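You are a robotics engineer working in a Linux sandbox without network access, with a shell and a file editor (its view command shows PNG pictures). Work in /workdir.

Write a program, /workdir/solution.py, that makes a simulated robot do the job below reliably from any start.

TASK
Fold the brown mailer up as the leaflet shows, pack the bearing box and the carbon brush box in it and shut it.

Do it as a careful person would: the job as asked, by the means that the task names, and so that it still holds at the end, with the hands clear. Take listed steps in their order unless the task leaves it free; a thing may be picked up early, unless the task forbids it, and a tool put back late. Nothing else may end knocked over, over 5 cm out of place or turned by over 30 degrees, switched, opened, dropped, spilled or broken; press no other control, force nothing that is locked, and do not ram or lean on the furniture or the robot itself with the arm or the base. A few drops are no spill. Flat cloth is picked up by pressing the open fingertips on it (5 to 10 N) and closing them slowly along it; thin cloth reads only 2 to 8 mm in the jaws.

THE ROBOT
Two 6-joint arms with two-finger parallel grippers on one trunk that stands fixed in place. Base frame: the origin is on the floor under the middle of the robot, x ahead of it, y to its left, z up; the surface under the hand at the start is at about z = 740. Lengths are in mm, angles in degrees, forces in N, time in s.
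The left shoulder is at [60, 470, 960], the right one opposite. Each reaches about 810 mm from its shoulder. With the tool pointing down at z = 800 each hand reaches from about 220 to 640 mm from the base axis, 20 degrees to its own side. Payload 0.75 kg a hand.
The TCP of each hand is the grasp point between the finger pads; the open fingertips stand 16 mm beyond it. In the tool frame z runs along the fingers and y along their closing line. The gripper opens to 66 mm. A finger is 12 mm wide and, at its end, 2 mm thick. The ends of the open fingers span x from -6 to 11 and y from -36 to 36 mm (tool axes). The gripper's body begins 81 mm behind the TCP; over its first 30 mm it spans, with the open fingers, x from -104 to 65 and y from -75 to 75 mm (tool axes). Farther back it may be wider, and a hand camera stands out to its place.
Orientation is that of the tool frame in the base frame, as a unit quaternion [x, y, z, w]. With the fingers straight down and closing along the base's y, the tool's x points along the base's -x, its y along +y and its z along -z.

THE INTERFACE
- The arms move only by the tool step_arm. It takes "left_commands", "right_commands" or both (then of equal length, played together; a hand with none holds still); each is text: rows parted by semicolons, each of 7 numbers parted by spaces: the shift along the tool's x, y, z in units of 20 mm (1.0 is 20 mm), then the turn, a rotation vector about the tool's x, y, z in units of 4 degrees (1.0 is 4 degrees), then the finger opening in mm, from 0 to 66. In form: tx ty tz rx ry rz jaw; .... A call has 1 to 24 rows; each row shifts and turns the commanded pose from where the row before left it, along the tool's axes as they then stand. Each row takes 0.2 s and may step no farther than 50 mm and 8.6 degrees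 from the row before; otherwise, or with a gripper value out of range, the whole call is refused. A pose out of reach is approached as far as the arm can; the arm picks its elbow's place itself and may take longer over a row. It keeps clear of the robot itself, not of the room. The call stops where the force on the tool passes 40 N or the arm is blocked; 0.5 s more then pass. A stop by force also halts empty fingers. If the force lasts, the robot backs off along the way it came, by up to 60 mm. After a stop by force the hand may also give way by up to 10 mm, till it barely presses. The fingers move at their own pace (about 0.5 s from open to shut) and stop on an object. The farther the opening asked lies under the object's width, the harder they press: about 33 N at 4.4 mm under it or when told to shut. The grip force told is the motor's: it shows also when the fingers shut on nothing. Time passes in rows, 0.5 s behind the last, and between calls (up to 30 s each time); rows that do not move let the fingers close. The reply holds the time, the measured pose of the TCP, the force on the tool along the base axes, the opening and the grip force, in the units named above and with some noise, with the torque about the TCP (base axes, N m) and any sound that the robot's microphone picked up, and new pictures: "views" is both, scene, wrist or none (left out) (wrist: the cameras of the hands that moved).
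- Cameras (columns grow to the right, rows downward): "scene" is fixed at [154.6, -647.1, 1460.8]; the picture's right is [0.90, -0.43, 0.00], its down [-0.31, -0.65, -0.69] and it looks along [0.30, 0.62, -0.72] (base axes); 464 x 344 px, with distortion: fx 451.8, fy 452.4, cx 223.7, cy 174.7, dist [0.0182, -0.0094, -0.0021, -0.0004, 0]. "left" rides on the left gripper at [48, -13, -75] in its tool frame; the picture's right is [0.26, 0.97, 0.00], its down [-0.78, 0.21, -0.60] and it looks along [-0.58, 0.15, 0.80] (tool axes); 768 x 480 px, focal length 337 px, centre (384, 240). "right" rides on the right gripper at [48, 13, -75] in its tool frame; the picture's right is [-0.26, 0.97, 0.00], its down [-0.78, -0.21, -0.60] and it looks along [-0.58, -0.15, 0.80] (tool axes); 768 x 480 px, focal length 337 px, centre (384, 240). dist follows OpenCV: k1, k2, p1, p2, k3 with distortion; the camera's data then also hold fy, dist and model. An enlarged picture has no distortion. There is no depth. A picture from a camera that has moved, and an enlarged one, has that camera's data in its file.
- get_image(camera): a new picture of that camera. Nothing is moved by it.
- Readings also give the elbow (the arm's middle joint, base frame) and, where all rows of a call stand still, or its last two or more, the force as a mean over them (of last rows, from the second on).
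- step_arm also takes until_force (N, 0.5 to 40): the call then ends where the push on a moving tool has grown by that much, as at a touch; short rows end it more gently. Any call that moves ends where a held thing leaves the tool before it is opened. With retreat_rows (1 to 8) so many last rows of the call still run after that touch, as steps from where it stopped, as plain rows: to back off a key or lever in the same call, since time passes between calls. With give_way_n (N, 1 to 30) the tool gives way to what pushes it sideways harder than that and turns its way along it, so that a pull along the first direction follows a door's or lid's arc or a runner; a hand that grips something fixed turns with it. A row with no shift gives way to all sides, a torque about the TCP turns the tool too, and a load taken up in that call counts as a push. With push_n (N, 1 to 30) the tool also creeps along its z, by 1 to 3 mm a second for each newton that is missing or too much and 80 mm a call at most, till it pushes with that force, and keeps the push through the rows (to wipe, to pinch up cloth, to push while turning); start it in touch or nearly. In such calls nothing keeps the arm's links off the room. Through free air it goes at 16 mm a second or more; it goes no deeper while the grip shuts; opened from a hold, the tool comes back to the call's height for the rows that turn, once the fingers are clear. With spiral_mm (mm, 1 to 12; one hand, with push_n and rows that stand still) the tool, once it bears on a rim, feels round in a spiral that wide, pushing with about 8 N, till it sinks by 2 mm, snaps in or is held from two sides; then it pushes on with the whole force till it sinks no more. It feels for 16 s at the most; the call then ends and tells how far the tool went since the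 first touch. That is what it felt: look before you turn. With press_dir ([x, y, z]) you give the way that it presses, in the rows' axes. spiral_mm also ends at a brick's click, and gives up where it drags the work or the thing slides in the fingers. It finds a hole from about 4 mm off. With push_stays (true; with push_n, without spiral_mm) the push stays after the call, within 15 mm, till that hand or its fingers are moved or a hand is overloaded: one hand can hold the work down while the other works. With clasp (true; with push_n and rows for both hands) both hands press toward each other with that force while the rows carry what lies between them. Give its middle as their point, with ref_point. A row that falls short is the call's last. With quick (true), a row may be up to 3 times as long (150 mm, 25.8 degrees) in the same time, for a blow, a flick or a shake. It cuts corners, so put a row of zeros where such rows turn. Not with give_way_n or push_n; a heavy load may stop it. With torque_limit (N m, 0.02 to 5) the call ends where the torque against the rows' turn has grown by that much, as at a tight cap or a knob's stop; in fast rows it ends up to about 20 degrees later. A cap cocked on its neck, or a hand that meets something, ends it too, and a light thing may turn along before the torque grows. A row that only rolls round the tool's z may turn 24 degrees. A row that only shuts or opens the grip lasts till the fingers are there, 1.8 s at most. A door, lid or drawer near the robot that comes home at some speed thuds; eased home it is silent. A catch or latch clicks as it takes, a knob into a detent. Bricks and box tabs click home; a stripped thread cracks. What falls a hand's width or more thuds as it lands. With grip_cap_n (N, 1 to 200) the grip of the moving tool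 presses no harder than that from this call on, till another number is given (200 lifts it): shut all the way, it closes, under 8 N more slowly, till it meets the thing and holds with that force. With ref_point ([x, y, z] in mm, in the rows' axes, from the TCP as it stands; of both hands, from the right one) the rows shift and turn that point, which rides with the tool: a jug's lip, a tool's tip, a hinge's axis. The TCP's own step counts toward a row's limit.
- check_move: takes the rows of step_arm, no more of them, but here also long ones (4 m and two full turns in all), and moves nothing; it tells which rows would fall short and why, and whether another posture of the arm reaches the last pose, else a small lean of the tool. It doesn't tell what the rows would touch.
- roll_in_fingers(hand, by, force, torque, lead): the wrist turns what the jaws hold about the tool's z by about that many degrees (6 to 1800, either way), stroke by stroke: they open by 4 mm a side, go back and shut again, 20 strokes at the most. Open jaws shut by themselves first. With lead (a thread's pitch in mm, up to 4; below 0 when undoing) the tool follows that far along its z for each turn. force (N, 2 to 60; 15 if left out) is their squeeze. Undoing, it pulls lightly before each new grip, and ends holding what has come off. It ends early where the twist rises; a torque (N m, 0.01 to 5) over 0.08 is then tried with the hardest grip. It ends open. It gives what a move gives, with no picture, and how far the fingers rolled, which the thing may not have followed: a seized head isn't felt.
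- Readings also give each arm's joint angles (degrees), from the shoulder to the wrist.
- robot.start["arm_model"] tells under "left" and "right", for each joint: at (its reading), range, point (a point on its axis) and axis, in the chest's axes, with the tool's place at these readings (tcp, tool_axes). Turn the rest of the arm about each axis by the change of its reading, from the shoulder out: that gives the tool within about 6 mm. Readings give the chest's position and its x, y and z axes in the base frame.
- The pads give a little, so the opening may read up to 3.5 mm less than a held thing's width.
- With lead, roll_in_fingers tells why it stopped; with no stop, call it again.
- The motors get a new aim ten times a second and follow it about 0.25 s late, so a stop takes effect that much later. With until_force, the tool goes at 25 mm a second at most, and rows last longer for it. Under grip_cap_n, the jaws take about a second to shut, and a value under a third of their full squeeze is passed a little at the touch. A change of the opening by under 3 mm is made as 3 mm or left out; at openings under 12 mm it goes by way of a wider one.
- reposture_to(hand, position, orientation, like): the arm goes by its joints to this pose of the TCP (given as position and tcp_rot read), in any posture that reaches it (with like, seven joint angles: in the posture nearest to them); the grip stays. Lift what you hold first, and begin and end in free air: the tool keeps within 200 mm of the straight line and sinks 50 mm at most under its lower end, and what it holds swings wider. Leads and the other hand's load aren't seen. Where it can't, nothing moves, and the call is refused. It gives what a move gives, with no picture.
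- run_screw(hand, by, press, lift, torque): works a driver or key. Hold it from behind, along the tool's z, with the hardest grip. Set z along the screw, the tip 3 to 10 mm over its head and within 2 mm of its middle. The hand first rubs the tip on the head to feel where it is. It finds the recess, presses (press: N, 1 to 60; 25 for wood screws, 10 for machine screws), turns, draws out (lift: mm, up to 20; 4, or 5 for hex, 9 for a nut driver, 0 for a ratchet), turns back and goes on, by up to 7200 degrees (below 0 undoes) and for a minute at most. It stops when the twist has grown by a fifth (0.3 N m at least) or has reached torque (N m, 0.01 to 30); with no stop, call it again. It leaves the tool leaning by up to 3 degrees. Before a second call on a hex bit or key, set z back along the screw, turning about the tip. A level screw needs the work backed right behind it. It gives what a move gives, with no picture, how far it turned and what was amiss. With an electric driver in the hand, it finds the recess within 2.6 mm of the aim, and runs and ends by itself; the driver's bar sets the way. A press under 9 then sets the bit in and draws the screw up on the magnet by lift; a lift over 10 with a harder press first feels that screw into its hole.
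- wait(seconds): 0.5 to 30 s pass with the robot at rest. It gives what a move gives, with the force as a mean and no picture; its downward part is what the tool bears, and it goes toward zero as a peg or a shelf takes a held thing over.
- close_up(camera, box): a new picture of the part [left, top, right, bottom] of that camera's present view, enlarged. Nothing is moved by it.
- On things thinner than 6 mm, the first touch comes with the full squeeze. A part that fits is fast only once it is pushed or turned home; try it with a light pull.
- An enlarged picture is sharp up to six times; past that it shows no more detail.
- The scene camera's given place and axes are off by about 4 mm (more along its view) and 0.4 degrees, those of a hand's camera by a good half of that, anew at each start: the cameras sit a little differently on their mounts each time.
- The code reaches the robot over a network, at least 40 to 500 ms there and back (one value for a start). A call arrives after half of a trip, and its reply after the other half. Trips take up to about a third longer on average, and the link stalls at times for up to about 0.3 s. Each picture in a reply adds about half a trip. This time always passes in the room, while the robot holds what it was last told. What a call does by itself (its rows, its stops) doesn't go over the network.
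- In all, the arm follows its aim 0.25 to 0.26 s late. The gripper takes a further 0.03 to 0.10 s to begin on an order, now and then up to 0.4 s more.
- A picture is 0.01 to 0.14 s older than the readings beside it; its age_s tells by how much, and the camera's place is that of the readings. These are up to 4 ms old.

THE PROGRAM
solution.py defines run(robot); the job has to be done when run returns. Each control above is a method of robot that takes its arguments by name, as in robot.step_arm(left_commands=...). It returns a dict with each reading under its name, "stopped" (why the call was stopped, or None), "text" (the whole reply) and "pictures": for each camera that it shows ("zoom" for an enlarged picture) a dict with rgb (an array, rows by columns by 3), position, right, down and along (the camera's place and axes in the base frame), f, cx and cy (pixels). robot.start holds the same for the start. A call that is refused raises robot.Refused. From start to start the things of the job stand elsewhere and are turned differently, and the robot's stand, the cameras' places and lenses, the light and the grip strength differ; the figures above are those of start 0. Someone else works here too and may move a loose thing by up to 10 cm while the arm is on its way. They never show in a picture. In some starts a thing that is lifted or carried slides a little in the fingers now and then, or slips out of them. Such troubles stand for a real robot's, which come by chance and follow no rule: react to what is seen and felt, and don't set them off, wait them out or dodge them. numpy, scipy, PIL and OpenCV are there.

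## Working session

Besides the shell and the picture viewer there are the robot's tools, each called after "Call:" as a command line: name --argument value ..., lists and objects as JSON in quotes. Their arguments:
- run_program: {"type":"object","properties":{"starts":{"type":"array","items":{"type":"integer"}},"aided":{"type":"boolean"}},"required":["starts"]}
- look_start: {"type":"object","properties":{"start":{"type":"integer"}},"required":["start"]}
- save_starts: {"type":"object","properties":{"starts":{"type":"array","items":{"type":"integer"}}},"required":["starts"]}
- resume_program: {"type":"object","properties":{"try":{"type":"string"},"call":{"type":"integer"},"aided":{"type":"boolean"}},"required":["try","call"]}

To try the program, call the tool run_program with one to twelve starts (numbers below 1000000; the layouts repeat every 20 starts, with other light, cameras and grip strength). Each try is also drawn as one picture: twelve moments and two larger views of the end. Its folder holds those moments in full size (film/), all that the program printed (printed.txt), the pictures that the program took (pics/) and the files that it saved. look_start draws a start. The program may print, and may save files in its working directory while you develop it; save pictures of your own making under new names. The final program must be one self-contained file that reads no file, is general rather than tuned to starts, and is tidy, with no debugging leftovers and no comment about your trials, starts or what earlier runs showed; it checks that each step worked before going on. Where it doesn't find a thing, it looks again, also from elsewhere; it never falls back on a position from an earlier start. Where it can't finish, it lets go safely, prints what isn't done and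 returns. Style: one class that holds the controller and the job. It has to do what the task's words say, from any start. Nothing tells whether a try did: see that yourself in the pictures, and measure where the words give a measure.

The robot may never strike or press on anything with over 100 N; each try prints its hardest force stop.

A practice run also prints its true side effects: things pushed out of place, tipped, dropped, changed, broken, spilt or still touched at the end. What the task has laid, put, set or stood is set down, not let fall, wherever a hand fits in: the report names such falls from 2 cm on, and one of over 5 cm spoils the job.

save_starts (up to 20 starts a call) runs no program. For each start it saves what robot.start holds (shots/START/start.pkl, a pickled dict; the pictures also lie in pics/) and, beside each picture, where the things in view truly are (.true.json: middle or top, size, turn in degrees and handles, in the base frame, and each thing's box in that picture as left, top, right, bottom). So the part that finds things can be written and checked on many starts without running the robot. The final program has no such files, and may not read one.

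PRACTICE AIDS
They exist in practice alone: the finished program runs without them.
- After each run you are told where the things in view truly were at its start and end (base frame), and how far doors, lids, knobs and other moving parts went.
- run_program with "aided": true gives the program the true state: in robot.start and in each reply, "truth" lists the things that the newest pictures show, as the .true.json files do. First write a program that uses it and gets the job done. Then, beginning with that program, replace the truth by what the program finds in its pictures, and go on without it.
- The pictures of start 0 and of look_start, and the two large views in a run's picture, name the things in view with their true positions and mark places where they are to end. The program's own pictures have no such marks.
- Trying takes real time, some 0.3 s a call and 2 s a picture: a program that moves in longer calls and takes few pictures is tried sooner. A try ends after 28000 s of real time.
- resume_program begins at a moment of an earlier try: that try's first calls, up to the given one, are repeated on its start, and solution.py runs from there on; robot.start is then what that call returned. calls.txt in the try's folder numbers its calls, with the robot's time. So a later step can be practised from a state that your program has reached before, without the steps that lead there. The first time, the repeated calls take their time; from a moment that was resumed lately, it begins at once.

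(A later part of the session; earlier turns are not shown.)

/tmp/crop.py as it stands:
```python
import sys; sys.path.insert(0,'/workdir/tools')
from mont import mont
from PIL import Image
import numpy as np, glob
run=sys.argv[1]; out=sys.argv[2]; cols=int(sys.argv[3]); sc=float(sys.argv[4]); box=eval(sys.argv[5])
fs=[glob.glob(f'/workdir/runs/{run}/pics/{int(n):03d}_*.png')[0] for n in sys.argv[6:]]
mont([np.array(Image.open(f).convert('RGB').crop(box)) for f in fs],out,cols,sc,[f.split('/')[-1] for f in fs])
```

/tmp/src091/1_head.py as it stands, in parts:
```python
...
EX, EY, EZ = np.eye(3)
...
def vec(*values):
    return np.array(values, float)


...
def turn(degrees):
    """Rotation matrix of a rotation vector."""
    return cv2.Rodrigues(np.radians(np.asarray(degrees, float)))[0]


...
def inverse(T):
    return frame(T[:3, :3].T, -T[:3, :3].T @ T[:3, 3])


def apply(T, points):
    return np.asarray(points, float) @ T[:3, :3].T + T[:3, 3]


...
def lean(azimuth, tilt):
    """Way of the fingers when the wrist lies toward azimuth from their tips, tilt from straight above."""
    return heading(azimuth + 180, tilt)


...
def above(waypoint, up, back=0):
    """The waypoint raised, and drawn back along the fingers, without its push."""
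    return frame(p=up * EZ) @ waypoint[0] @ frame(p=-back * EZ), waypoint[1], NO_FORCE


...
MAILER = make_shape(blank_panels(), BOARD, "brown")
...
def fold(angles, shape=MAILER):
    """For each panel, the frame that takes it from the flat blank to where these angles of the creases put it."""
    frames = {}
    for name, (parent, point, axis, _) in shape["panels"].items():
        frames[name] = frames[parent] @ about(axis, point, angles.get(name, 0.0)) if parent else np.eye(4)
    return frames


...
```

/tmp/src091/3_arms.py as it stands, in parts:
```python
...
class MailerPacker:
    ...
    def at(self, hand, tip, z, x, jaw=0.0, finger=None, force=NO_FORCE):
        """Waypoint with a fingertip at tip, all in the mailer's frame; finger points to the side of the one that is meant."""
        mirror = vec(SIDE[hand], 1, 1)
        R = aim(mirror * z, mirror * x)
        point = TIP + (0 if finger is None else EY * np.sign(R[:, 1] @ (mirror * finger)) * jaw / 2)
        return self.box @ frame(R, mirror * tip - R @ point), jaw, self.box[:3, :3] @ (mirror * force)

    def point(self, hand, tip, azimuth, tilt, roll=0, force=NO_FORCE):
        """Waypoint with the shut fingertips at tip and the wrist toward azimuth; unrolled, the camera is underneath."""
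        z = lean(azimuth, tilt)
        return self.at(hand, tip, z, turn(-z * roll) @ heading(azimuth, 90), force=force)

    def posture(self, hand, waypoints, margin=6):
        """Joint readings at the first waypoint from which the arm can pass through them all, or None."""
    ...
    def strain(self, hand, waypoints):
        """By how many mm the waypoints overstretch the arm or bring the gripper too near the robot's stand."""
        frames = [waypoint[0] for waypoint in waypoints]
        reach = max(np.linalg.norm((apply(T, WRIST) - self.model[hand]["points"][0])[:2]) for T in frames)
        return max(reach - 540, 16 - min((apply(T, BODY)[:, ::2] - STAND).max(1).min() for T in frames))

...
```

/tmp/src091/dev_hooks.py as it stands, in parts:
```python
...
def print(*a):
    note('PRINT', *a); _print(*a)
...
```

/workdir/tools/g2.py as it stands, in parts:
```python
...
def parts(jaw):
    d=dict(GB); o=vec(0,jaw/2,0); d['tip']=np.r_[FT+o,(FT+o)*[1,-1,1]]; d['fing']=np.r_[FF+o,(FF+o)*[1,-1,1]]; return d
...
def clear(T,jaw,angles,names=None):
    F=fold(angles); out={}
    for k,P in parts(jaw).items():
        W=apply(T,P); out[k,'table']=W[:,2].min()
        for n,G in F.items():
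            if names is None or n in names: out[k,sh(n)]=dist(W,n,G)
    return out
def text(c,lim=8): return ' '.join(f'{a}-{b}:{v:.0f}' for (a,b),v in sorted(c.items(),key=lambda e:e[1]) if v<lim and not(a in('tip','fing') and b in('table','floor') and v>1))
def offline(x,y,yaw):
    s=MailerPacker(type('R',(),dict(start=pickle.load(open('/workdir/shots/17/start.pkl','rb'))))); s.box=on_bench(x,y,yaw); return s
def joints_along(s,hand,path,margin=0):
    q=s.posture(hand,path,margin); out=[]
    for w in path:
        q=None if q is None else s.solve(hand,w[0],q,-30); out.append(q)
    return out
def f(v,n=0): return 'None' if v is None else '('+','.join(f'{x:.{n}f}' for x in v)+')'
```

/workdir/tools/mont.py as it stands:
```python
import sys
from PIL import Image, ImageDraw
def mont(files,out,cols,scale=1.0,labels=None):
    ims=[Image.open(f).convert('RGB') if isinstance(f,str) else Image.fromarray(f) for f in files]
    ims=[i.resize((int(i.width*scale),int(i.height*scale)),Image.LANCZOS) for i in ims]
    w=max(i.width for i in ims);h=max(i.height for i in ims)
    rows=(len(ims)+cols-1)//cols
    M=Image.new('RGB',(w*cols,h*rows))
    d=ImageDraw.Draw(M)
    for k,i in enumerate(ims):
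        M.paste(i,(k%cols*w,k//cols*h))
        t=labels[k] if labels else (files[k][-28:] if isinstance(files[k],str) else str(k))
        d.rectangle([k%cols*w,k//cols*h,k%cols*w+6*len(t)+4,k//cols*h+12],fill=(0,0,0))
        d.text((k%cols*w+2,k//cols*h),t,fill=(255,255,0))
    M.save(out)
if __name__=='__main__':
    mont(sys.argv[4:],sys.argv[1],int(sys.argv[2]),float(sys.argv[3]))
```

View /workdir/view/m.png

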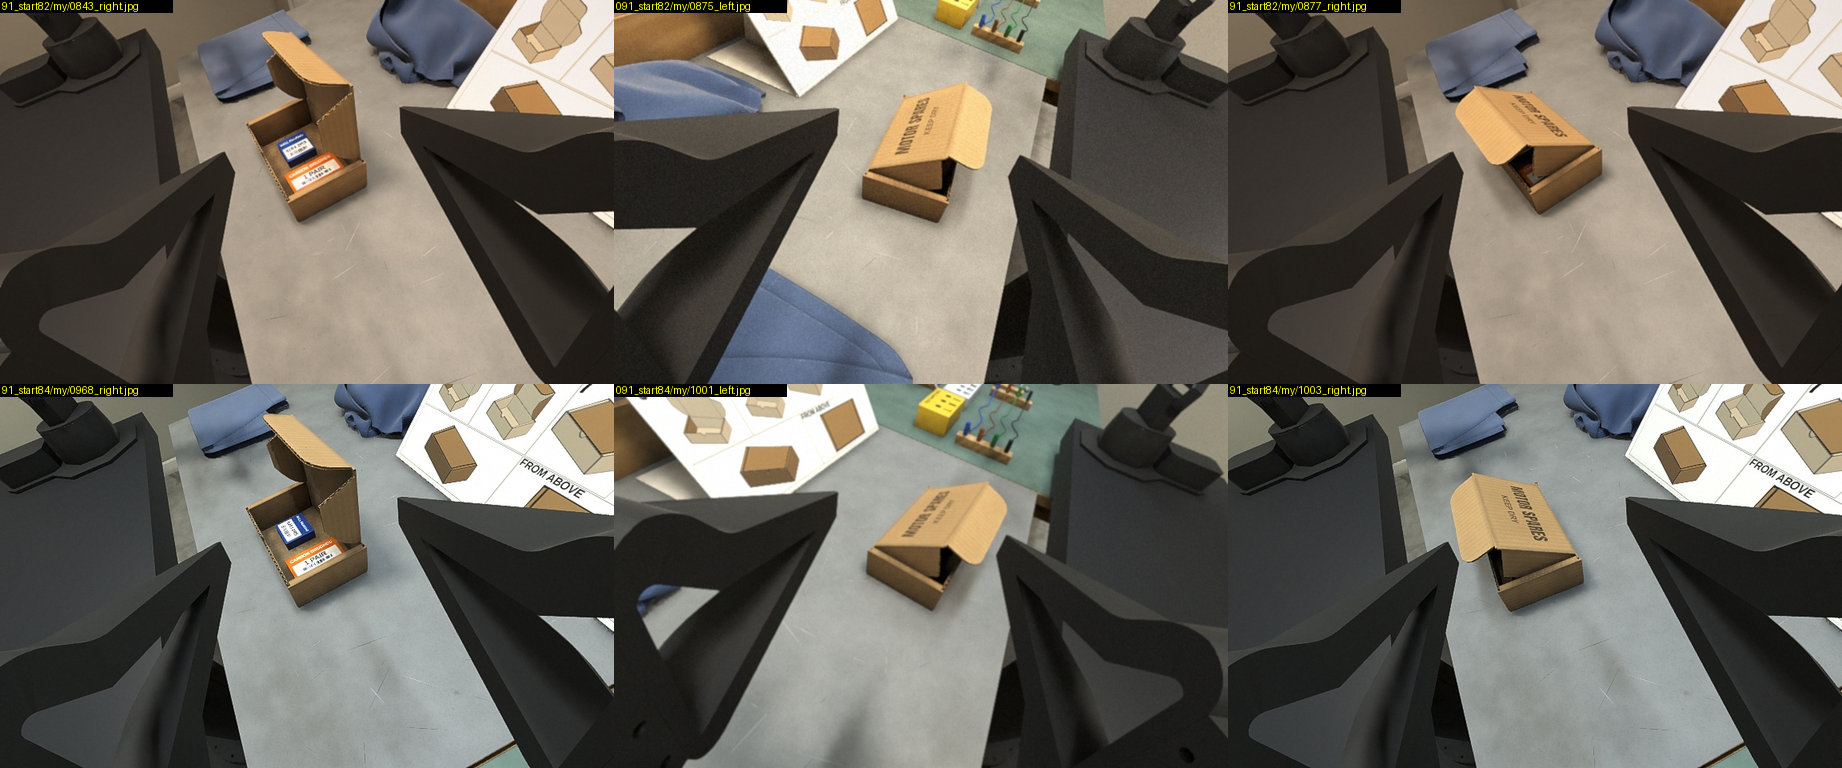

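```bash
cd /workdir && cat tools/g2.py; cat tools/ed.py; sed -n 1,277p src/1_head.py | grep -nE "^def |^[A-Z_]+ =" | cut -c1-170; sed -n 255,280p src/5_job.py
```

```text
"""geometry checks on the src program"""
import sys,glob,pickle
exec(''.join(open(f).read() for f in sorted(glob.glob('/workdir/src/[0-9]_*.py'))))
np.set_printoptions(suppress=True,precision=1,linewidth=200)
def hexa(lo,hi,step):
    lo,hi=np.array(lo,float),np.array(hi,float); P=[]
    n=max(1,int(abs(hi[4]-lo[4])/step))
    for k in range(n+1):
        x0,x1,y0,y1,z=lo+(hi-lo)*k/n
        xs=np.linspace(x0,x1,int((x1-x0)/step)+2); ys=np.linspace(y0,y1,int((y1-y0)/step)+2)
        P+=[(x,y,z) for i,x in enumerate(xs) for j,y in enumerate(ys) if k in(0,n) or i in(0,len(xs)-1) or j in(0,len(ys)-1)]
    return np.array(P)
SEC=[(-.5,10,0,1.7,16),(-4,12,.9,5.8,6),(-10,17,2.2,12,-10),(-18,23,4,21,-30),(-27,29,5,26,-50),(-27,29,5,30,-72)]
FT=hexa(SEC[0],SEC[2],3); FF=np.concatenate([hexa(a,b,5) for a,b in zip(SEC[2:],SEC[3:])])
def bx(x0,x1,y0,y1,z0,z1,step=7): return hexa((x0,x1,y0,y1,z0),(x0,x1,y0,y1,z1),step)
GB=dict(rail=bx(-30,30,-75,75,-72,-103),cam=bx(38,65,-28,28,-68,-98),d405=np.r_[bx(-118,-60,-21,21,-93,-140,10),bx(-60,-30,-15,15,-90,-125,10)],wrist=bx(-35,35,-38,38,-103,-215,12))
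def parts(jaw):
    d=dict(GB); o=vec(0,jaw/2,0); d['tip']=np.r_[FT+o,(FT+o)*[1,-1,1]]; d['fing']=np.r_[FF+o,(FF+o)*[1,-1,1]]; return d
DF={}
for n,(_,_,_,c) in MAILER['panels'].items():
    I=np.ones((1400,1400),np.uint8); cv2.fillPoly(I,[np.round(c[:,:2]*2+700).astype(np.int32)],0); DF[n]=cv2.distanceTransform(I,cv2.DIST_L2,5)/2
def sh(n): return ''.join(w[0] for w in n.split()) if ' ' in n else n
def dist(W,n,G):
    q=apply(inverse(G),W); u=np.clip(np.round(q[:,:2]*2+700).astype(int),0,1399); return np.hypot(DF[n][u[:,1],u[:,0]],q[:,2]-1.5).min()-1.5
def clear(T,jaw,angles,names=None):
    F=fold(angles); out={}
    for k,P in parts(jaw).items():
        W=apply(T,P); out[k,'table']=W[:,2].min()
        for n,G in F.items():
            if names is None or n in names: out[k,sh(n)]=dist(W,n,G)
    return out
def text(c,lim=8): return ' '.join(f'{a}-{b}:{v:.0f}' for (a,b),v in sorted(c.items(),key=lambda e:e[1]) if v<lim and not(a in('tip','fing') and b in('table','floor') and v>1))
def offline(x,y,yaw):
    s=MailerPacker(type('R',(),dict(start=pickle.load(open('/workdir/shots/17/start.pkl','rb'))))); s.box=on_bench(x,y,yaw); return s
def joints_along(s,hand,path,margin=0):
    q=s.posture(hand,path,margin); out=[]
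    for w in path:
        q=None if q is None else s.solve(hand,w[0],q,-30); out.append(q)
    return out
def f(v,n=0): return 'None' if v is None else '('+','.join(f'{x:.{n}f}' for x in v)+')'
def sub(p,*pairs):
    p='/workdir/src/'+p; s=open(p).read()
    for a,b in pairs:
        assert s.count(a)==1,(a,s.count(a))
        s=s.replace(a,b)
    open(p,'w').write(s)
def block(p,start,end,new):
    """replaces from start up to (not including) end"""
    p='/workdir/src/'+p; s=open(p).read(); assert s.count(start)==1,(start,s.count(start)); i=s.index(start); j=s.index(end,i+1) if end else len(s)
    open(p,'w').write(s[:i]+new+s[j:])
15:HANDS = ("left", "right")
16:OTHER = dict(left="right", right="left")
17:SIDE = dict(left=-1, right=1)
19:NO_FORCE = np.zeros(3)
20:TABLE = 740.0
22:STAND = 178.0, 833.0
31:def vec(*values):
35:def unit(v):
39:def cos_sin(degrees):
43:def wrap(degrees):
47:def angle_from(a, b, axis):
51:def turn(degrees):
56:def turn_of(R):
65:def square(M):
70:def from_quaternion(q):
76:def to_quaternion(R):
82:def frame(R=np.eye(3), p=(0, 0, 0)):
88:def on_bench(x, y, yaw):
92:def place_of(T):
96:def nudge(x):
101:def offset_of(T):
105:def inverse(T):
109:def apply(T, points):
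113:def about(axis, point, degrees):
118:def blend(A, B, f):
122:def near(A, B, mm, degrees):
127:def heading(azimuth, tilt):
133:def lean(azimuth, tilt):
138:def aim(z, x):
144:def above(waypoint, up, back=0):
149:def looking(hand, eye, target, up):
156:def keys_from(keys, start):
164:JOINTS = [0, 1, 3, 4, 5, 6]
165:TIP = vec(5, 0, 16)
166:WRIST = vec(0, 0, -184)
168:BLOCKS = np.array([(-8, 16, -40, 40, -10, 16), (-27, 29, -60, 60, -72, -10), (-30, 30, -75, 75, -103, -72),
170:SHELL = np.array([(x, y, z) for b in BLOCKS
172:BODY = SHELL[72:180]
173:MOUNT = {hand: frame(aim([-0.5777, -0.1548 * s, 0.8014], [-0.2588 * s, 0.9659, 0]), [47.6, 12.8 * s, -74.5])
176:ARM_SPREAD = np.r_[1.5, 1.0, 1.0, 3, 3, 3, 4, 4, 4, 0.5, 0.5, 0.5, 3, 3, 3, 0.25, 0.25, 0.25, 1.5, 1.5]
178:SAG = np.array([[0, 0.135, 0, 0, 0, -0.1], [0, 0.136, 0.074, 0.54, 0.26, 3.7]])
179:FRICTION = np.array([[0.19, 0.546, 0.46, 0.2, 0.23, 0.23], [0, 0.066, 0, 0, 0.08, 0]])
181:STIFFNESS = np.radians([130.0, 265.0, 250.0, 60.0, 115.0, 30.0])
183:MOST_READING = 36.0
186:VANTAGES = [((450, -300, 290), (-30, -90), 135), ((230, -270, 170), (-30, 0), 165), ((340, -40, 170), (90, -30), -165),
193:BOARD = 3.0
196:HALF_BLANK = {
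213:def blank_panels():
228:def make_shape(panels, thickness, colour):
246:def small_box(width, length, height, colour):
251:MAILER = make_shape(blank_panels(), BOARD, "brown")
253:GOODS = {"bearing box": (small_box(52, 52, 18, "blue"), "left", (-27, 3)),
256:UNDER_LID = [(5, 115, 119, 10, 50, 0, 0, 0), (20, 115, 116, 18, 62, 0, 0, 0), (35, 112, 100, 23, 75, 0, 0, 0),
260:def fold(angles, shape=MAILER):
268:def placed(frames, rows):
274:def surface(angles):
        for _ in range(3):
            self.sweep(hand, pinch, [(86, -2, 3, 0), (89, 10, 3, -2), (90, -4, 3, 10)])
            if self.clicks >= clicks + 2:
                break
        self.sweep(hand, pinch, [(90, -4, 3, 10), (90, -4, 3, 16), (90, 0, 30, 0)])
        self.move(hand, [above(pinch(90, 0, 30, 0), 85)])
        self.withdraw(OTHER[hand])
        self.angles.update({f"{hand} {name}": 90 for name in ("outer", "top", "inner")})

    def lock_side(self, hand):
        """Presses on top of a rolled side wall, so that its tabs click into the floor's slots."""
        def pose(z, push=0):
            return self.at(hand, vec(87.5, -11, z), -EZ, EY, force=-push * EZ)

        self.travel(hand, [pose(130), pose(58)])
        self.move(hand, [pose(66)])
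        self.check_unmoved(hand)
        self.settle(hand)
        self.move(hand, [pose(58, 3), pose(58, 20 + 5 * self.tries)], 3, stay=2)
        self.move(hand, [pose(66)], 5)
        self.move(hand, [pose(130)])
        self.pressed.add(hand)
        self.angles.update({hand + " top": 90, hand + " inner": 90})

    def hold_goods(self, hand):
        """Holds the mailer down by the small box on the hand's own side."""
```

```bash
cd /workdir && cat src/4_sight.py
```

```text
    # ---------------------------------------------------------------- looking

    def picture(self, hand):
        self.call("wait", seconds=0.5)
        picture = self.call("get_image", camera=hand)["pictures"][hand]
        view = dict(picture, rgb=np.asarray(picture["rgb"], np.float32), eye=self.eye(hand, self.joints(hand), self.errors[hand]))
        if hand not in self.grey:
            self.grey[hand] = bench_colour(view)
        return dict(view, grey=self.grey[hand])

    def visit(self, hand, waypoint):
        """Takes a picture from the waypoint; gives None if the hand can't get there safely."""
        q = self.posture(hand, [waypoint])
        if q is None or abs(q[4]) < 10 or self.strain(hand, [waypoint]) > 30 or self.room(hand, q, self.obstacles(hand)).min() < 15:
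            return None
        self.travel(hand, [waypoint])
        return self.picture(hand)

    def park(self, hand):
        """Takes the hand out of the way, to where its camera sees the mailer from the side."""
        y = np.clip(self.box[1, 3], -70, 70)
        post = looking(hand, vec(330, y - 300 * SIDE[hand], 1075), vec(385, y, TABLE + 50), EZ)
        if hand not in self.parked or not near(self.parked[hand], post[0], 25, 5):
            self.travel(hand, [post])
            self.parked[hand] = post[0]

    def survey(self):
        for hand in sorted(HANDS, key=lambda hand: hand in self.parked):
            self.park(hand)
        self.views = {hand: self.picture(hand) for hand in HANDS}

    def fit(self, views, worked):
        """Fits the mailer to the views, as it lies on its floor or has rocked back onto its lid; tells if that was clear."""
        creases = [25 if name in worked or angle != self.seen[name] else 3 if name == "back" else 1.5
                   for name, angle in self.angles.items()]
        hinge, back, found = vec(0, 56.5, 0), self.angles["back"], []
        for searches, rocked in product(([(12, 5)], [(50, 20), (12, 5)]), (False, True) if 5 < back < 50 else (False,)):
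            rock, box = about(EX, hinge, -back * rocked), self.box
            for shift, twist in searches:
                pose, angles, share, _ = locate(MAILER, views, box @ rock, [shift, shift, 0, 2.4 * rocked, 0, twist, *creases],
                                                self.angles, box @ frame(p=hinge * (back < 50)))
                box = on_bench(*place_of(pose @ inverse(rock)))
            found.append((share, box, angles, rocked))
            if share > 0.8:
                break
        share, *state = max(found, key=lambda fit: fit[0])
        if share > 0.6:
            self.box, self.angles, self.rocked = state
            self.seen = dict(self.angles)
        return share > 0.6

    def look(self, worked=()):
        """Finds how the mailer stands and how its creases are bent, above all those that were worked on."""
        self.survey()
        views = list(self.views.values())
        if self.fit(views, worked):
            return
        for hand in HANDS:
            views += filter(None, [self.visit(hand, looking(hand, vec(240, -140 * SIDE[hand], 1090), self.box[:3, 3], EZ))])
            self.park(hand)
        self.survey()
        if not self.fit(views, worked) and not self.fit(views, self.angles):
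            raise Failed("the mailer can't be made out")

    def check_unmoved(self, hand):
        """While the hand is at work, the other one checks, if it is parked, that nobody has moved the mailer."""
        if OTHER[hand] in self.parked and not self.rocked:
            before = self.views[OTHER[hand]]
            old, new = (tint(view, "brown")["votes"] for view in (before, self.picture(OTHER[hand])))
            mailer = shadow(before, MAILER, self.box @ np.array(list(fold(self.seen).values())), 0.25)
            if min((mailer * (old > 0.4) * (new < -0.4)).sum(), ((old < -0.4) * (new > 0.4)).sum()) > 0.02 * mailer.sum():
                raise Failed("the mailer has been moved")

    def calibrate(self):
        """Learns the errors of both arms from how the flat blank looks from many sides."""
        self.errors, sights = {hand: np.zeros(len(ARM_SPREAD)) for hand in HANDS}, []

        def note(hand, view):
            guesses = [self.box] if sights else (locate(MAILER, [view], on_bench(360, 0, yaw), [70, 70, 0, 0, 0, 15])[0]
                                                 for yaw in range(-90, 270, 45))
            for guess in guesses:
                pose, _, share, information = locate(MAILER, [view], guess, [12, 12, 12, 4, 4, 4], pivot=view["eye"])
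                if share > 0.7:
                    doubt = np.linalg.inv(information) / 4 + np.diag([0.25] * 3 + [0.06] * 3) ** 2
                    sights.append((hand, self.joints(hand), inverse(pose) @ view["eye"], np.linalg.cholesky(np.linalg.inv(doubt)).T))
                    return self.adjust(sights, guess)

        self.survey()
        for hand in HANDS:
            note(hand, self.views[hand])
        for hand in HANDS:
            x, y, mirror = self.box[0, 3], np.clip(self.box[1, 3], -100, 100), vec(1, SIDE[hand], 1)
            for eye, target, up in VANTAGES:
                view = self.visit(hand, looking(hand, mirror * eye + (0, y / 3, TABLE), mirror * (*target, 0) + (x, y, TABLE),
                                                mirror * heading(up, 90)))
                if view:
                    note(hand, view)
            self.park(hand)
            self.views[hand] = self.picture(hand)
            self.check_unmoved(hand)
            if sum(sight[0] == hand for sight in sights) < 5:
                raise Failed(f"the {hand} camera saw too little of the mailer")
        self.calibrated = True

    def adjust(self, sights, box):
        """Fits the arms' errors and the blank's place to the sights: hand, joint readings, eye in the blank's frame, weights."""
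        def unpack(x):
            return dict(zip(HANDS, x[3:].reshape(2, -1))), box @ nudge(np.r_[x[:2], 0, 0, 0, x[2]])

        def misses(x):
            errors, pose = unpack(x)
            return np.concatenate([x / np.r_[60, 60, 10, ARM_SPREAD, ARM_SPREAD]]
                                  + [weights @ offset_of(inverse(self.eye(hand, q, errors[hand])) @ pose @ eye)
                                     for hand, q, eye, weights in sights])

        x = np.r_[0, 0, 0, self.errors["left"], self.errors["right"]]
        now = misses(x)
        slopes = np.stack([(misses(x + 0.01 * e) - now) / 0.01 for e in np.eye(len(x))], 1)
        for _ in range(3):
            x = x - np.linalg.lstsq(slopes, misses(x), rcond=None)[0]
        self.errors, self.box = unpack(x)

    def look_down(self, hand, x, y):
        """Takes a picture of the bench so far ahead and to the hand's side, if it can."""
        target = vec(x, -y * SIDE[hand], TABLE)
        return self.visit(hand, looking(hand, target + (-130, 0, 320), target, -EX))

    def find(self, name):
        """Looks over the bench for a small box, first on its own side."""
        shape, own, _ = GOODS[name]
        places = np.roll([(490, 290), (400, 230), (430, 400), (560, 380), (540, 160), (340, 120)], -(self.tries % 3), 0)
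        for hand, place in product((own, OTHER[own]), places):
            view = self.look_down(hand, *place)
            self.goods[name] = view and spot(shape, view, 0)
            if self.goods[name] is not None:
                self.goods[name][2, 3] += BOARD * self.is_inside(self.goods[name])
                return
        raise Failed(f"the {name} can't be found")

    def is_inside(self, place):
        """Whether the place lies over the mailer's floor."""
        return place is not None and np.all(np.abs((inverse(self.box) @ place)[:2, 3]) < (85, 55))
```

```bash
cd /workdir && sed -n 190,277p src/1_head.py | cut -c1-200; cat > /tmp/tk.py <<'E'
exec(open('/workdir/tools/g2.py').read())
s=offline(385,-5,-88)
A=dict.fromkeys(MAILER['panels'],0.); A.update({n:89 for n in A if n not in('lid','tuck','floor') and 'wing' not in n})
def pose(angle, lead, x, jaw,reach=250):
    T = fold({"back": 89, "tuck": angle})["tuck"]
    return s.at("right", apply(T, [x, reach, 1.5]), -EX, turn(EX * lead) @ T[:3, :3] @ -EY, jaw)
for reach,x in ((250,58),(250,64),(255,58),(255,62)):
  print(reach,x)
  keys=[(0,0,140,40),(0,0,x,40),(10,20,x,7),(80,24,x,7),(115,24,x,7),(125,24,x,7),(135,24,x,7),(145,24,x,7)]
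  path=[pose(*k,reach) for k in keys]
  for k,w,q in zip(keys,path,joints_along(s,'right',path)):
    c=clear(inverse(s.box)@w[0],w[1],dict(A,tuck=k[0])); c={a:v for a,v in c.items() if not(a[0] in('tip',) and a[1]=='tuck')}
    print(k,f(q),round(s.strain('right',[w])),text(c,14))
print(s.model['right']['range'])
E
python3 /tmp/tk.py
```

```text
# -------------------------------------------------------------------- the things

BOARD = 3.0
# The right half of the blank: for each panel the one it hangs on, a point of its crease, the way it lies from there,
# and its outline.
HALF_BLANK = {
    "floor": (None, (0, 0), (0, 0), [(93.2, -56.5), (93.2, 56.5)]),
    "front": ("floor", (0, -56.5), (0, -1), [(2, -100.7), (7.6, -103.8), (10.8, -111.4), (90, -111.4), (90, -56.5)]),
    "back": ("floor", (0, 56.5), (0, 1), [(90, 56.5), (90, 111.7)]),
    "lid": ("back", (0, 111.7), (0, 1), [(82, 111.7), (82, 221.1)]),
    "tuck": ("lid", (0, 221.1), (0, 1), [(77.3, 221.1), (77.3, 247.5), (75.6, 256), (70.8, 263), (63.7, 267.8), (55.3, 269.8)]),
    "wing": ("lid", (82, 0), (1, 0), [(82, 114.3), (89, 115.3), (96, 118.5), (104, 125.5), (114, 137), (127.5, 160.5),
                                      (127.5, 198), (82, 214.5)]),
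    "front ear": ("front", (90, 0), (1, 0), [(90, -109), (116.5, -107.5), (142, -93.5), (142, -63.5), (138, -59.6), (90, -59.6)]),
    "back ear": ("back", (90, 0), (1, 0), [(90, 59.6), (138, 59.6), (142, 63.5), (142, 93.5), (116.5, 107.5), (90, 109)]),
    "outer": ("floor", (93.2, 0), (1, 0), [(93.2, -57.7), (148.3, -57.7), (148.3, 57.7), (93.2, 57.7)]),
    "top": ("outer", (148.3, 0), (1, 0), [(148.3, -54), (155.1, -53.6), (155.1, 53.6), (148.3, 54)]),
    "inner": ("top", (155.1, 0), (1, 0), [(155.1, -53.6), (207.4, -50.7), (207.4, -41), (210.2, -40), (210.2, -20), (207.4, -19),
                                          (207.4, 19), (210.2, 20), (210.2, 40), (207.4, 41), (207.4, 50.7), (155.1, 53.6)]),
}


def blank_panels():
    """All panels by name, each after the one it hangs on: (parent, point of the crease, its axis, outline)."""
    panels = {}
    for name, (parent, point, way, outline) in HALF_BLANK.items():
        right = np.array([(x, y, 0.63 * BOARD) for x, y in outline])
        left = (right * (-1, 1, 1))[::-1]
        if not way[0]:
            panels[name] = parent, vec(*point, BOARD / 2), np.cross((*way, 0), EZ), np.r_[right, left]
            continue
        for hand, corners in zip(HANDS, (left, right)):
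            panels[f"{hand} {name}"] = (parent if parent in panels else f"{hand} {parent}",
                                        vec(SIDE[hand] * point[0], 0, BOARD / 2), -SIDE[hand] * EY, corners)
    return panels


def make_shape(panels, thickness, colour):
    """A thing of hinged slabs, with its corners, points along its edges and points all over it, each led by its slab's number."""
    names, corners, edges, spots = list(panels), [], [], []
    carries = np.eye(len(names))
    for k, (parent, _, _, outline) in enumerate(panels.values()):
        if parent:
            carries[k] += carries[names.index(parent)]
        middle = outline.mean(0)
        for a, b in zip(outline, np.roll(outline, -1, 0)):
            length = np.linalg.norm(b - a)
            n = max(1, int(length / 4))
            corners.append((k, *a))
            edges += [(k, *(a + (b - a) * (i + 0.5) / n), *unit(b - a)) for i in range(n)]
            spots += [(k, *(middle + (p - middle) * f)) for p in np.linspace(a, b, int(length / 22) + 2)[1:] for f in (0.5, 1)]
    return dict(panels=panels, thickness=thickness, colour=colour, carries=carries,
                corners=np.array(corners), edges=np.array(edges), spots=np.array(spots))


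def small_box(width, length, height, colour):
    outline = np.array([(x * width, y * length, height) for x, y in ((1, -1), (1, 1), (-1, 1), (-1, -1))]) / 2
    return make_shape({"body": (None, np.zeros(3), np.zeros(3), outline)}, height, colour) | dict(size=vec(width, length, height))


MAILER = make_shape(blank_panels(), BOARD, "brown")
# For each small box its shape, the hand on whose side it lies and its place on the mailer's floor.
GOODS = {"bearing box": (small_box(52, 52, 18, "blue"), "left", (-27, 3)),
         "carbon brush box": (small_box(42, 85, 17, "orange"), "right", (34, 5))}
# The way of the fingertips as they raise the lid from beneath, in the terms of MailerPacker.behind_lid.
UNDER_LID = [(5, 115, 119, 10, 50, 0, 0, 0), (20, 115, 116, 18, 62, 0, 0, 0), (35, 112, 100, 23, 75, 0, 0, 0),
             (55, 110, 74, 24, 82, -35, 0, 0), (75, 88, 57, 30, 82, -25, 1, 1)]


def fold(angles, shape=MAILER):
    """For each panel, the frame that takes it from the flat blank to where these angles of the creases put it."""
    frames = {}
    for name, (parent, point, axis, _) in shape["panels"].items():
        frames[name] = frames[parent] @ about(axis, point, angles.get(name, 0.0)) if parent else np.eye(4)
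    return frames


def placed(frames, rows):
    """The points in rows, each moved by the frame whose number leads its row."""
    T = np.array(list(frames))[rows[:, 0].astype(int)]
    return np.einsum("nij,nj->ni", T[:, :3, :3], rows[:, 1:4]) + T[:, :3, 3]


def surface(angles):
    return placed(fold(angles).values(), MAILER["spots"])


250 58
(0, 0, 140, 40) (16,35,105,-79,-81,40) -123 
(0, 0, 58, 40) (26,38,98,-72,-74,42) -94 cam-rw:13
(10, 20, 58, 7) (27,38,100,-71,-74,11) -101 fing-tuck:5 cam-rw:13 fing-lid:14
(80, 24, 58, 7) (28,39,106,-68,-75,-71) -103 fing-rw:1 fing-tuck:5 tip-rw:12 fing-lid:12 tip-lid:12
(115, 24, 58, 7) (28,43,104,-68,-76,-107) -121 fing-rw:-1 fing-tuck:5 tip-rw:5 tip-lid:5 fing-lid:5
(125, 24, 58, 7) (28,44,103,-68,-76,-117) -118 fing-rw:-1 tip-rw:3 tip-lid:3 fing-lid:3 fing-tuck:5
(135, 24, 58, 7) (27,45,102,-68,-76,-127) -115 fing-rw:-1 tip-rw:0 tip-lid:1 fing-lid:1 fing-tuck:5
(145, 24, 58, 7) (27,46,101,-69,-76,-137) -111 fing-rw:-1 tip-rw:-1 tip-lid:-1 fing-lid:1 fing-tuck:5
250 64
(0, 0, 140, 40) (16,35,105,-79,-81,40) -123 
(0, 0, 64, 40) (25,38,99,-72,-74,42) -97 
(10, 20, 64, 7) (26,37,101,-72,-74,10) -103 fing-tuck:11
(80, 24, 64, 7) (27,39,106,-69,-76,-71) -103 fing-rw:3 fing-tuck:11 tip-rw:12 tip-lid:14 fing-lid:14
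(115, 24, 64, 7) (27,42,105,-69,-77,-108) -124 fing-rw:-1 tip-rw:5 tip-lid:8 fing-lid:9 fing-tuck:11
(125, 24, 64, 7) (27,43,104,-69,-77,-118) -121 fing-rw:-1 tip-rw:3 tip-lid:6 fing-lid:8 fing-tuck:11
(135, 24, 64, 7) (27,44,103,-69,-77,-128) -117 fing-rw:-1 tip-rw:0 tip-lid:3 fing-lid:7 fing-tuck:11
(145, 24, 64, 7) (26,45,101,-69,-77,-137) -113 fing-rw:-1 tip-rw:-1 tip-lid:1 fing-lid:7 fing-tuck:11
255 58
(0, 0, 140, 40) (16,34,105,-80,-81,40) -123 
(0, 0, 58, 40) (26,38,98,-72,-73,42) -94 cam-rw:13
(10, 20, 58, 7) (27,37,100,-71,-74,11) -101 fing-tuck:5 cam-rw:13
(80, 24, 58, 7) (28,38,107,-68,-75,-71) -98 fing-rw:4 fing-tuck:5
(115, 24, 58, 7) (28,42,105,-67,-76,-108) -125 fing-rw:-1 fing-tuck:5 fing-lid:9 tip-rw:10 tip-lid:10
(125, 24, 58, 7) (28,44,104,-68,-76,-118) -122 fing-rw:-1 fing-tuck:5 tip-rw:7 tip-lid:7 fing-lid:7
(135, 24, 58, 7) (28,45,103,-68,-77,-128) -118 fing-rw:-1 tip-rw:4 tip-lid:4 fing-lid:4 fing-tuck:5
(145, 24, 58, 7) (27,46,101,-68,-77,-138) -113 fing-rw:-1 tip-rw:0 tip-lid:1 fing-lid:1 fing-tuck:5 d405-table:14
255 62
(0, 0, 140, 40) (16,34,105,-80,-81,40) -123 
(0, 0, 62, 40) (26,38,99,-73,-74,42) -96 
(10, 20, 62, 7) (26,37,101,-72,-74,11) -103 fing-tuck:9
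(80, 24, 62, 7) (28,38,107,-68,-76,-71) -98 fing-rw:5 fing-tuck:9
(115, 24, 62, 7) (28,42,106,-68,-77,-108) -127 fing-rw:-1 fing-tuck:9 tip-rw:10 tip-lid:11 fing-lid:11
(125, 24, 62, 7) (27,43,104,-68,-77,-118) -124 fing-rw:-1 tip-rw:7 tip-lid:9 fing-lid:9 fing-tuck:9
(135, 24, 62, 7) (27,45,103,-68,-77,-128) -120 fing-rw:-1 tip-rw:4 tip-lid:6 fing-lid:6 fing-tuck:9
(145, 24, 62, 7) (27,46,102,-69,-77,-138) -115 fing-rw:-1 tip-rw:0 tip-lid:3 fing-lid:5 fing-tuck:9 d405-table:14
[[-175.  175.]
 [-104.   70.]
 [   2.  178.]
 [-175.  175.]
 [-105.  126.]
 [-175.  175.]]
```

```bash
cd /workdir && cat > /tmp/sh.py <<'E'
exec(open('/workdir/tools/g2.py').read())
from scipy.spatial import cKDTree
A=dict.fromkeys(MAILER['panels'],0.); A.update({n:89 for n in A if n not in('lid','tuck','floor')})
keys=[(0, 12, 10, 34, 46), (25, 26, 4, 34, 31), (50, 34, 0, 34, 22), (55, 11, 2, 34, 1),(56, 17, 16, 34, 0), (56, 22, 27, 29, 0), (65, 22, 34, 29, 0), (73, 22, 39, 29, 0),(76, 22, 22, 52, 0), (84, 24, 5, 56, 0), (92, 25, 0, 56, 0)]
def allp(T,jaw): return apply(T,np.concatenate(list(parts(jaw).values())))
for site in ((385,0,-88),(385,-10,-88),(395,5,-80)):
  s=offline(*site)
  for X,l0,l1,xd,roll,tilt in ((5,28,15,1,-90,45),(-25,32,24,1,-90,45),(-35,34,28,1,-90,45),(-35,34,28,1,-90,55),(-35,34,28,-1,-90,45),(-45,36,32,1,-90,55)):
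    def pose(lid, behind, tilt, jaw, gap=0):
        T = fold({"back": 89, "lid": lid})["lid"]
        z = turn(EX * tilt) @ lean(0, np.interp(lid, (0, 54), (l0, l1)))
        return s.at("right", apply(T, [X, 221.1 - behind, -gap]), z, xd*EX, jaw, EY)
    H=s.point('left',vec(88,0,59),0,tilt,roll); K=cKDTree(allp(H[0],0))
    path=[above(pose(*keys[0]),70)]+[pose(*k) for k in keys]
    qs=joints_along(s,'right',path)
    print(site,X,l0,l1,xd,roll,tilt,'strain',[round(s.strain('right',[w])) for w in path],'apart',[round(K.query(allp(w[0],w[1]))[0].min()) for w in path], 'q',f(np.min(qs,0)) if qs[-1] is not None else None,f(np.max(qs,0)) if qs[-1] is not None else None, 'H',f(s.posture('left',[H])))
E
python3 /tmp/sh.py; python3 - <<'E'
import glob,re
for f in sorted(glob.glob('/workdir/runs/09[01]_*/dev.txt')+glob.glob('/workdir/runs/088_*/dev.txt')):
    L=open(f).read().split('\n'); prev=None; op=''
    out=[]
    for l in L:
        if l.startswith('['): op=l.split()[1]
        m=re.match(r'\s+look \d+ t\d+ \((.*?)\)',l)
        if m:
            p=[int(x) for x in m[1].split(',')]
            if op=='shut': out.append((p[0]-prev[0],p[1]-prev[1],p[2]-prev[2],re.search(r' L(\d+)',l)[1]))
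            prev=p
    print(f.split('/')[3],out)
E
```

```text
(385, 0, -88) 5 28 15 1 -90 45 strain [1, 1, -11, -12, -37, -61, -53, -34, -18, -34, -52, -43] apart [113, 103, 98, 75, 67, 64, 67, 76, 84, 65, 36, 24] q (44,31,53,-62,31,-59) (69,41,99,18,64,21) H (35,31,110,79,35,-29)
(385, 0, -88) -25 32 24 1 -90 45 strain [14, 14, -4, -11, -36, -59, -54, -35, -19, -35, -52, -43] apart [89, 76, 71, 70, 70, 70, 70, 68, 66, 65, 40, 27] q (45,32,47,-73,21,-59) (68,44,98,21,62,31) H (35,31,110,79,35,-29)
(385, 0, -88) -35 34 28 1 -90 45 strain [17, 17, -3, -13, -38, -61, -54, -36, -20, -34, -52, -45] apart [82, 68, 62, 63, 64, 64, 63, 60, 57, 56, 43, 30] q (45,32,46,-82,16,-60) (67,45,99,27,61,39) H (35,31,110,79,35,-29)
(385, 0, -88) -35 34 28 1 -90 55 strain [17, 17, -3, -13, -38, -61, -54, -36, -20, -34, -52, -45] apart [99, 86, 81, 76, 72, 69, 67, 62, 58, 57, 53, 48] q (45,32,46,-82,16,-60) (67,45,99,27,61,39) H (33,34,113,97,43,-49)
(385, 0, -88) -35 34 28 -1 -90 45 strain [12, 12, -9, -20, -45, -62, -51, -34, -23, -32, -53, -52] apart [82, 70, 63, 67, 66, 63, 62, 60, 57, 56, 50, 51] q None None H (35,31,110,79,35,-29)
(385, 0, -88) -45 36 32 1 -90 55 strain [20, 20, -2, -14, -40, -62, -52, -36, -21, -33, -52, -47] apart [91, 77, 71, 67, 64, 61, 59, 54, 51, 49, 44, 43] q (46,33,45,-96,11,-62) (66,46,99,34,60,52) H (33,34,113,97,43,-49)
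(385, -10, -88) 5 28 15 1 -90 45 strain [-6, -6, -19, -20, -45, -62, -53, -34, -18, -34, -53, -51] apart [113, 103, 98, 75, 67, 64, 67, 76, 84, 65, 36, 24] q (43,29,56,-64,30,-60) (68,39,101,19,62,23) H (37,32,108,79,34,-28)
(385, -10, -88) -25 32 24 1 -90 45 strain [7, 7, -11, -19, -45, -63, -54, -35, -19, -35, -52, -51] apart [89, 76, 71, 70, 70, 70, 70, 68, 66, 65, 40, 27] q (44,30,51,-76,20,-61) (67,43,101,22,61,34) H (37,32,108,79,34,-28)
(385, -10, -88) -35 34 28 1 -90 45 strain [10, 10, -10, -21, -47, -63, -54, -36, -20, -34, -52, -53] apart [82, 68, 62, 63, 64, 64, 63, 60, 57, 56, 43, 30] q (45,31,50,-86,15,-62) (67,44,101,28,60,43) H (37,32,108,79,34,-28)
(385, -10, -88) -35 34 28 1 -90 55 strain [10, 10, -10, -21, -47, -63, -54, -36, -20, -34, -52, -53] apart [99, 86, 81, 76, 72, 69, 67, 62, 58, 57, 53, 48] q (45,31,50,-86,15,-62) (67,44,101,28,60,43) H (34,35,112,97,42,-48)
(385, -10, -88) -35 34 28 -1 -90 45 strain [5, 5, -16, -27, -54, -62, -51, -34, -23, -32, -53, -60] apart [82, 70, 63, 67, 66, 63, 62, 60, 57, 56, 50, 51] q None None H (37,32,108,79,34,-28)
(385, -10, -88) -45 36 32 1 -90 55 strain [13, 13, -9, -22, -48, -62, -52, -36, -21, -33, -52, -55] apart [91, 77, 71, 67, 64, 61, 59, 54, 51, 49, 44, 43] q (45,31,49,-101,10,-63) (66,45,102,35,59,57) H (34,35,112,97,42,-48)
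(395, 5, -80) 5 28 15 1 -90 45 strain [27, 27, 9, 3, -27, -57, -60, -40, -31, -42, -46, -34] apart [113, 103, 98, 75, 67, 64, 67, 76, 84, 65, 36, 24] q (43,31,36,-64,23,-66) (65,48,101,21,73,15) H (37,29,115,90,29,-33)
(395, 5, -80) -25 32 24 1 -90 45 strain [38, 38, 16, 4, -27, -55, -58, -39, -30, -40, -46, -34] apart [89, 76, 71, 70, 70, 70, 70, 68, 66, 65, 40, 27] q (45,32,27,-77,14,-66) (65,53,100,24,74,27) H (37,29,115,90,29,-33)
(395, 5, -80) -35 34 28 1 -90 45 strain [41, 41, 17, 3, -28, -56, -58, -39, -31, -40, -47, -36] apart [82, 68, 62, 63, 64, 64, 63, 60, 57, 56, 43, 30] q (45,32,25,-91,9,-66) (64,54,101,30,73,41) H (37,29,115,90,29,-33)
(395, 5, -80) -35 34 28 1 -90 55 strain [41, 41, 17, 3, -28, -56, -58, -39, -31, -40, -47, -36] apart [99, 86, 81, 76, 72, 69, 67, 62, 58, 57, 53, 48] q (45,32,25,-91,9,-66) (64,54,101,30,73,41) H (35,32,118,-70,-38,124)
(395, 5, -80) -35 34 28 -1 -90 45 strain [37, 37, 12, -3, -34, -61, -62, -43, -35, -42, -53, -42] apart [82, 70, 63, 67, 66, 63, 62, 60, 57, 56, 50, 51] q None None H (37,29,115,90,29,-33)
(395, 5, -80) -45 36 32 1 -90 55 strain [44, 44, 18, 1, -30, -56, -58, -40, -32, -40, -48, -38] apart [91, 77, 71, 67, 64, 61, 59, 54, 51, 49, 44, 43] q (45,33,23,-120,5,-71) (63,56,100,36,73,69) H (35,32,118,-70,-38,124)
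088_start60 [(-13, -2, -7, '54'), (6, 1, 4, '84')]
088_start61 [(-1, 1, 0, '82')]
088_start62 [(-2, 1, 0, '83')]
088_start63 [(-1, 2, 0, '84')]
088_start64 []
088_start65 [(0, 1, 0, '82')]
088_start66 [(8, 2, 4, '54'), (3, 2, 1, '83')]
088_start67 []
088_start68 []
088_start69 [(-3, 3, 0, '84')]
088_start71 []
088_start78 [(7, 3, 5, '84')]
091_start102 [(-1, 0, 0, '83')]
091_start103 [(4, 3, 3, '83')]
091_start105 [(-3, 1, 0, '84')]
091_start106 [(-1, 1, 0, '84')]
091_start108 [(-1, 1, 0, '84')]
091_start111 [(-1, 1, 0, '84')]
091_start79 [(-1, 2, -1, '84')]
091_start80 [(0, 1, 0, '83')]
091_start81 [(0, 2, 0, '84')]
091_start82 [(10, 6, 6, '53'), (10, 4, 6, '54'), (4, 5, 2, '82')]
091_start83 [(0, 0, -1, '82')]
091_start84 [(-11, -1, -7, '54'), (11, 1, 7, '54'), (7, 3, 4, '83')]
```

```bash
cd /workdir && cat runs/090_start108/calls.txt | wc -l; tail -n +1 runs/090_start108/calls.txt | sed -n '1,3p' | cut -c1-200; ls runs/090_start108; ls runs/090_start108/pics | tail -40 | tr '\n' ' '; cat runs/090_start108/printed.txt
```

```text
1110
1 3.0 s reposture_to
2 6.0 s reposture_to
3 7.5 s wait
calls.txt
film
film.png
pics
printed.txt
solution.py
830_left.json 830_left.png 832_right.json 832_right.png 837_left.json 837_left.png 847_left.json 847_left.png 849_right.json 849_right.png 852_left.json 852_left.png 864_right.json 864_right.png 873_left.json 873_left.png 875_right.json 875_right.png 878_right.json 878_right.png 890_left.json 890_left.png 897_left.json 897_left.png 899_right.json 899_right.png 905_right.json 905_right.png 933_left.json 933_left.png 935_right.json 935_right.png 941_right.json 941_right.png 977_left.json 977_left.png 979_right.json 979_right.png 985_left.json 985_left.png Trouble: a move was stopped: stopped in row 4 (left hand): the force on the tool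 passed its limit at 40 N (the readings are from after the stop); the commanded pose is now the measured one
Stopped, as bending the left wing didn't work. Not done: shutting the lid.
```

```bash
cd /workdir && awk '{printf "%s:%s:%s ", $1,$2,substr($4,1,4); if ($4=="get_image") print ""}' runs/090_start108/calls.txt | tail -34 | head -24 | cut -c1-700; ls runs/090_start108/pics | grep png | sort -n | tail -32 | tr '\n' ' '
```

```text
788:1491.5:step 789:1492.7:step 790:1493.9:step 791:1495.1:step 792:1496.9:step 793:1499.7:step 794:1501.9:step 795:1505.8:repo 796:1507.5:repo 797:1508.8:step 798:1510.3:wait 799:1510.8:get_ 
800:1514.0:step 801:1515.6:step 802:1519.0:step 803:1520.8:repo 804:1524.2:repo 805:1526.0:step 806:1527.5:wait 807:1528.0:get_ 
808:1529.7:wait 809:1530.2:get_ 
810:1534.5:repo 811:1536.0:wait 812:1536.4:get_ 
813:1538.8:step 814:1540.0:step 815:1541.2:step 816:1542.3:step 817:1544.2:step 818:1547.0:step 819:1549.2:step 820:1551.0:repo 821:1553.0:repo 822:1554.5:step 823:1555.9:wait 824:1556.4:get_ 
825:1559.7:step 826:1561.2:step 827:1564.6:step 828:1567.9:repo 829:1569.8:step 830:1571.3:wait 831:1571.8:get_ 
832:1573.5:wait 833:1574.0:get_ 
834:1577.9:repo 835:1579.7:repo 836:1581.6:step 837:1583.8:step 838:1585.3:wait 839:1585.8:get_ 
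840:1587.2:step 841:1588.4:step 842:1589.6:step 843:1591.3:step 844:1593.1:step 845:1594.3:step 846:1598.9:repo 847:1600.7:step 848:1604.2:step 849:1606.2:step 850:1609.3:step 851:1613.5:step 852:1616.1:step 853:1620.1:wait 854:1624.3:step 855:1626.1:step 856:1629.5:step 857:1631.9:step 858:1634.0:step 859:1635.8:repo 860:1639.2:repo 861:1641.2:step 862:1642.7:repo 863:1647.2:repo 864:1649.0:step 865:1650.5:wait 866:1651.0:get_ 
867:1652.7:wait 868:1653.2:get_ 
869:1657.1:repo 870:1658.8:repo 871:1660.7:step 872:1662.9:step 873:1664.4:wait 874:1664.9:get_ 
875:1666.3:step 876:1667.6:step 877:1668.8:step 878:1670.6:step 879:1672.4:step 880:1673.5:step 881:1678.7:repo 882:1680.1:repo 883:1682.0:step 884:1684.6:step 885:1686.5:step 886:1690.0:step 887:1692.6:step 888:1694.3:step 889:1696.9:step 890:1700.9:repo 891:1702.6:repo 892:1704.4:step 893:1706.8:step 894:1708.7:step 895:1710.5:step 896:1712.3:step 897:1714.1:step 898:1716.4:step 899:1721.5:wait 900:1723.7:step 901:1726.4:step 902:1728.8:step 903:1730.8:step 904:1732.5:repo 905:1736.0:repo 906:1737.9:step 907:1741.6:repo 908:1743.1:wait 909:1743.5:get_ 
910:1745.2:wait 911:1745.7:get_ 
912:1749.8:repo 913:1751.4:repo 914:1753.4:step 915:1755.5:step 916:1757.1:wait 917:1757.5:get_ 
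918:1759.0:step 919:1760.8:step 920:1762.6:step 921:1763.8:step 922:1767.1:repo 923:1768.9:step 924:1771.5:step 925:1773.5:step 926:1776.9:step 927:1779.5:step 928:1781.3:step 929:1784.0:step 930:1787.8:repo 931:1789.6:repo 932:1791.4:step 933:1793.8:step 934:1795.6:step 935:1798.0:step 936:1800.2:step 937:1802.0:step 938:1803.8:step 939:1808.8:wait 940:1811.0:step 941:1813.8:step 942:1816.4:step 943:1818.5:step 944:1823.5:repo 945:1824.9:repo 946:1826.7:repo 947:1830.4:repo 948:1832.4:step 949:1833.9:wait 950:1834.3:get_ 
951:1836.1:wait 952:1836.5:get_ 
953:1840.0:repo 954:1841.4:repo 955:1843.0:step 956:1844.8:step 957:1846.2:wait 958:1846.7:get_ 
959:1849.3:step 960:1850.5:step 961:1851.7:step 962:1856.5:step 963:1859.7:step 964:1862.1:step 965:1865.1:step 966:1866.6:repo 967:1869.7:repo 968:1871.2:step 969:1872.7:wait 970:1873.2:get_ 
971:1874.9:wait 972:1875.4:get_ 
973:1879.5:repo 974:1881.2:repo 975:1883.2:step 976:1885.3:step 977:1886.8:wait 978:1887.3:get_ 
979:1888.8:step 980:1890.1:step 981:1891.2:step 982:1893.0:step 983:1894.8:step 984:1896.1:step 985:1900.6:repo 986:1902.6:step 987:1905.0:step 988:1906.8:step 989:1908.6:step 990:1910.5:step 991:1912.2:step 992:1914.0:step 993:1919.0:wait 994:1921.2:step 995:1924.1:step 996:1926.7:step 997:1928.7:step 998:1932.3:repo 999:1934.1:repo 1000:1937.7:repo 1001:1939.8:step 1002:1941.2:wait 1003:1941.7:get_ 
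1004:1943.4:wait 1005:1943.9:get_ 
1006:1947.3:repo 1007:1948.9:step 1008:1950.7:step 1009:1952.2:wait 1010:1952.7:get_ 
1011:1955.2:step 1012:1960.0:step 1013:1962.2:step 1014:1964.6:step 1015:1967.6:step 1016:1969.1:repo 1017:1972.2:repo 1018:1973.7:step 1019:1975.3:wait 1020:1975.7:get_ 
875_right.png 878_right.png 890_left.png 897_left.png 899_right.png 905_right.png 933_left.png 935_right.png 941_right.png 977_left.png 979_right.png 985_left.png 1019_left.png 1021_right.png 1027_left.png 1040_left.png 1042_right.png 1048_left.png 1073_left.png 1075_right.png 1080_left.png 1091_left.png 1093_right.png 1099_left.png 1125_left.png 1127_right.png 1133_left.png 1149_left.png 1151_right.png 1157_left.png 1180_left.png 1182_right.png 
```

```bash
cd /workdir && python3 /tmp/crop.py 090_start108 view/m.png 3 1.7 "(200,10,560,290)" 897 899 933 935 941 977 979 985 1019
```

```text
(no output)
```

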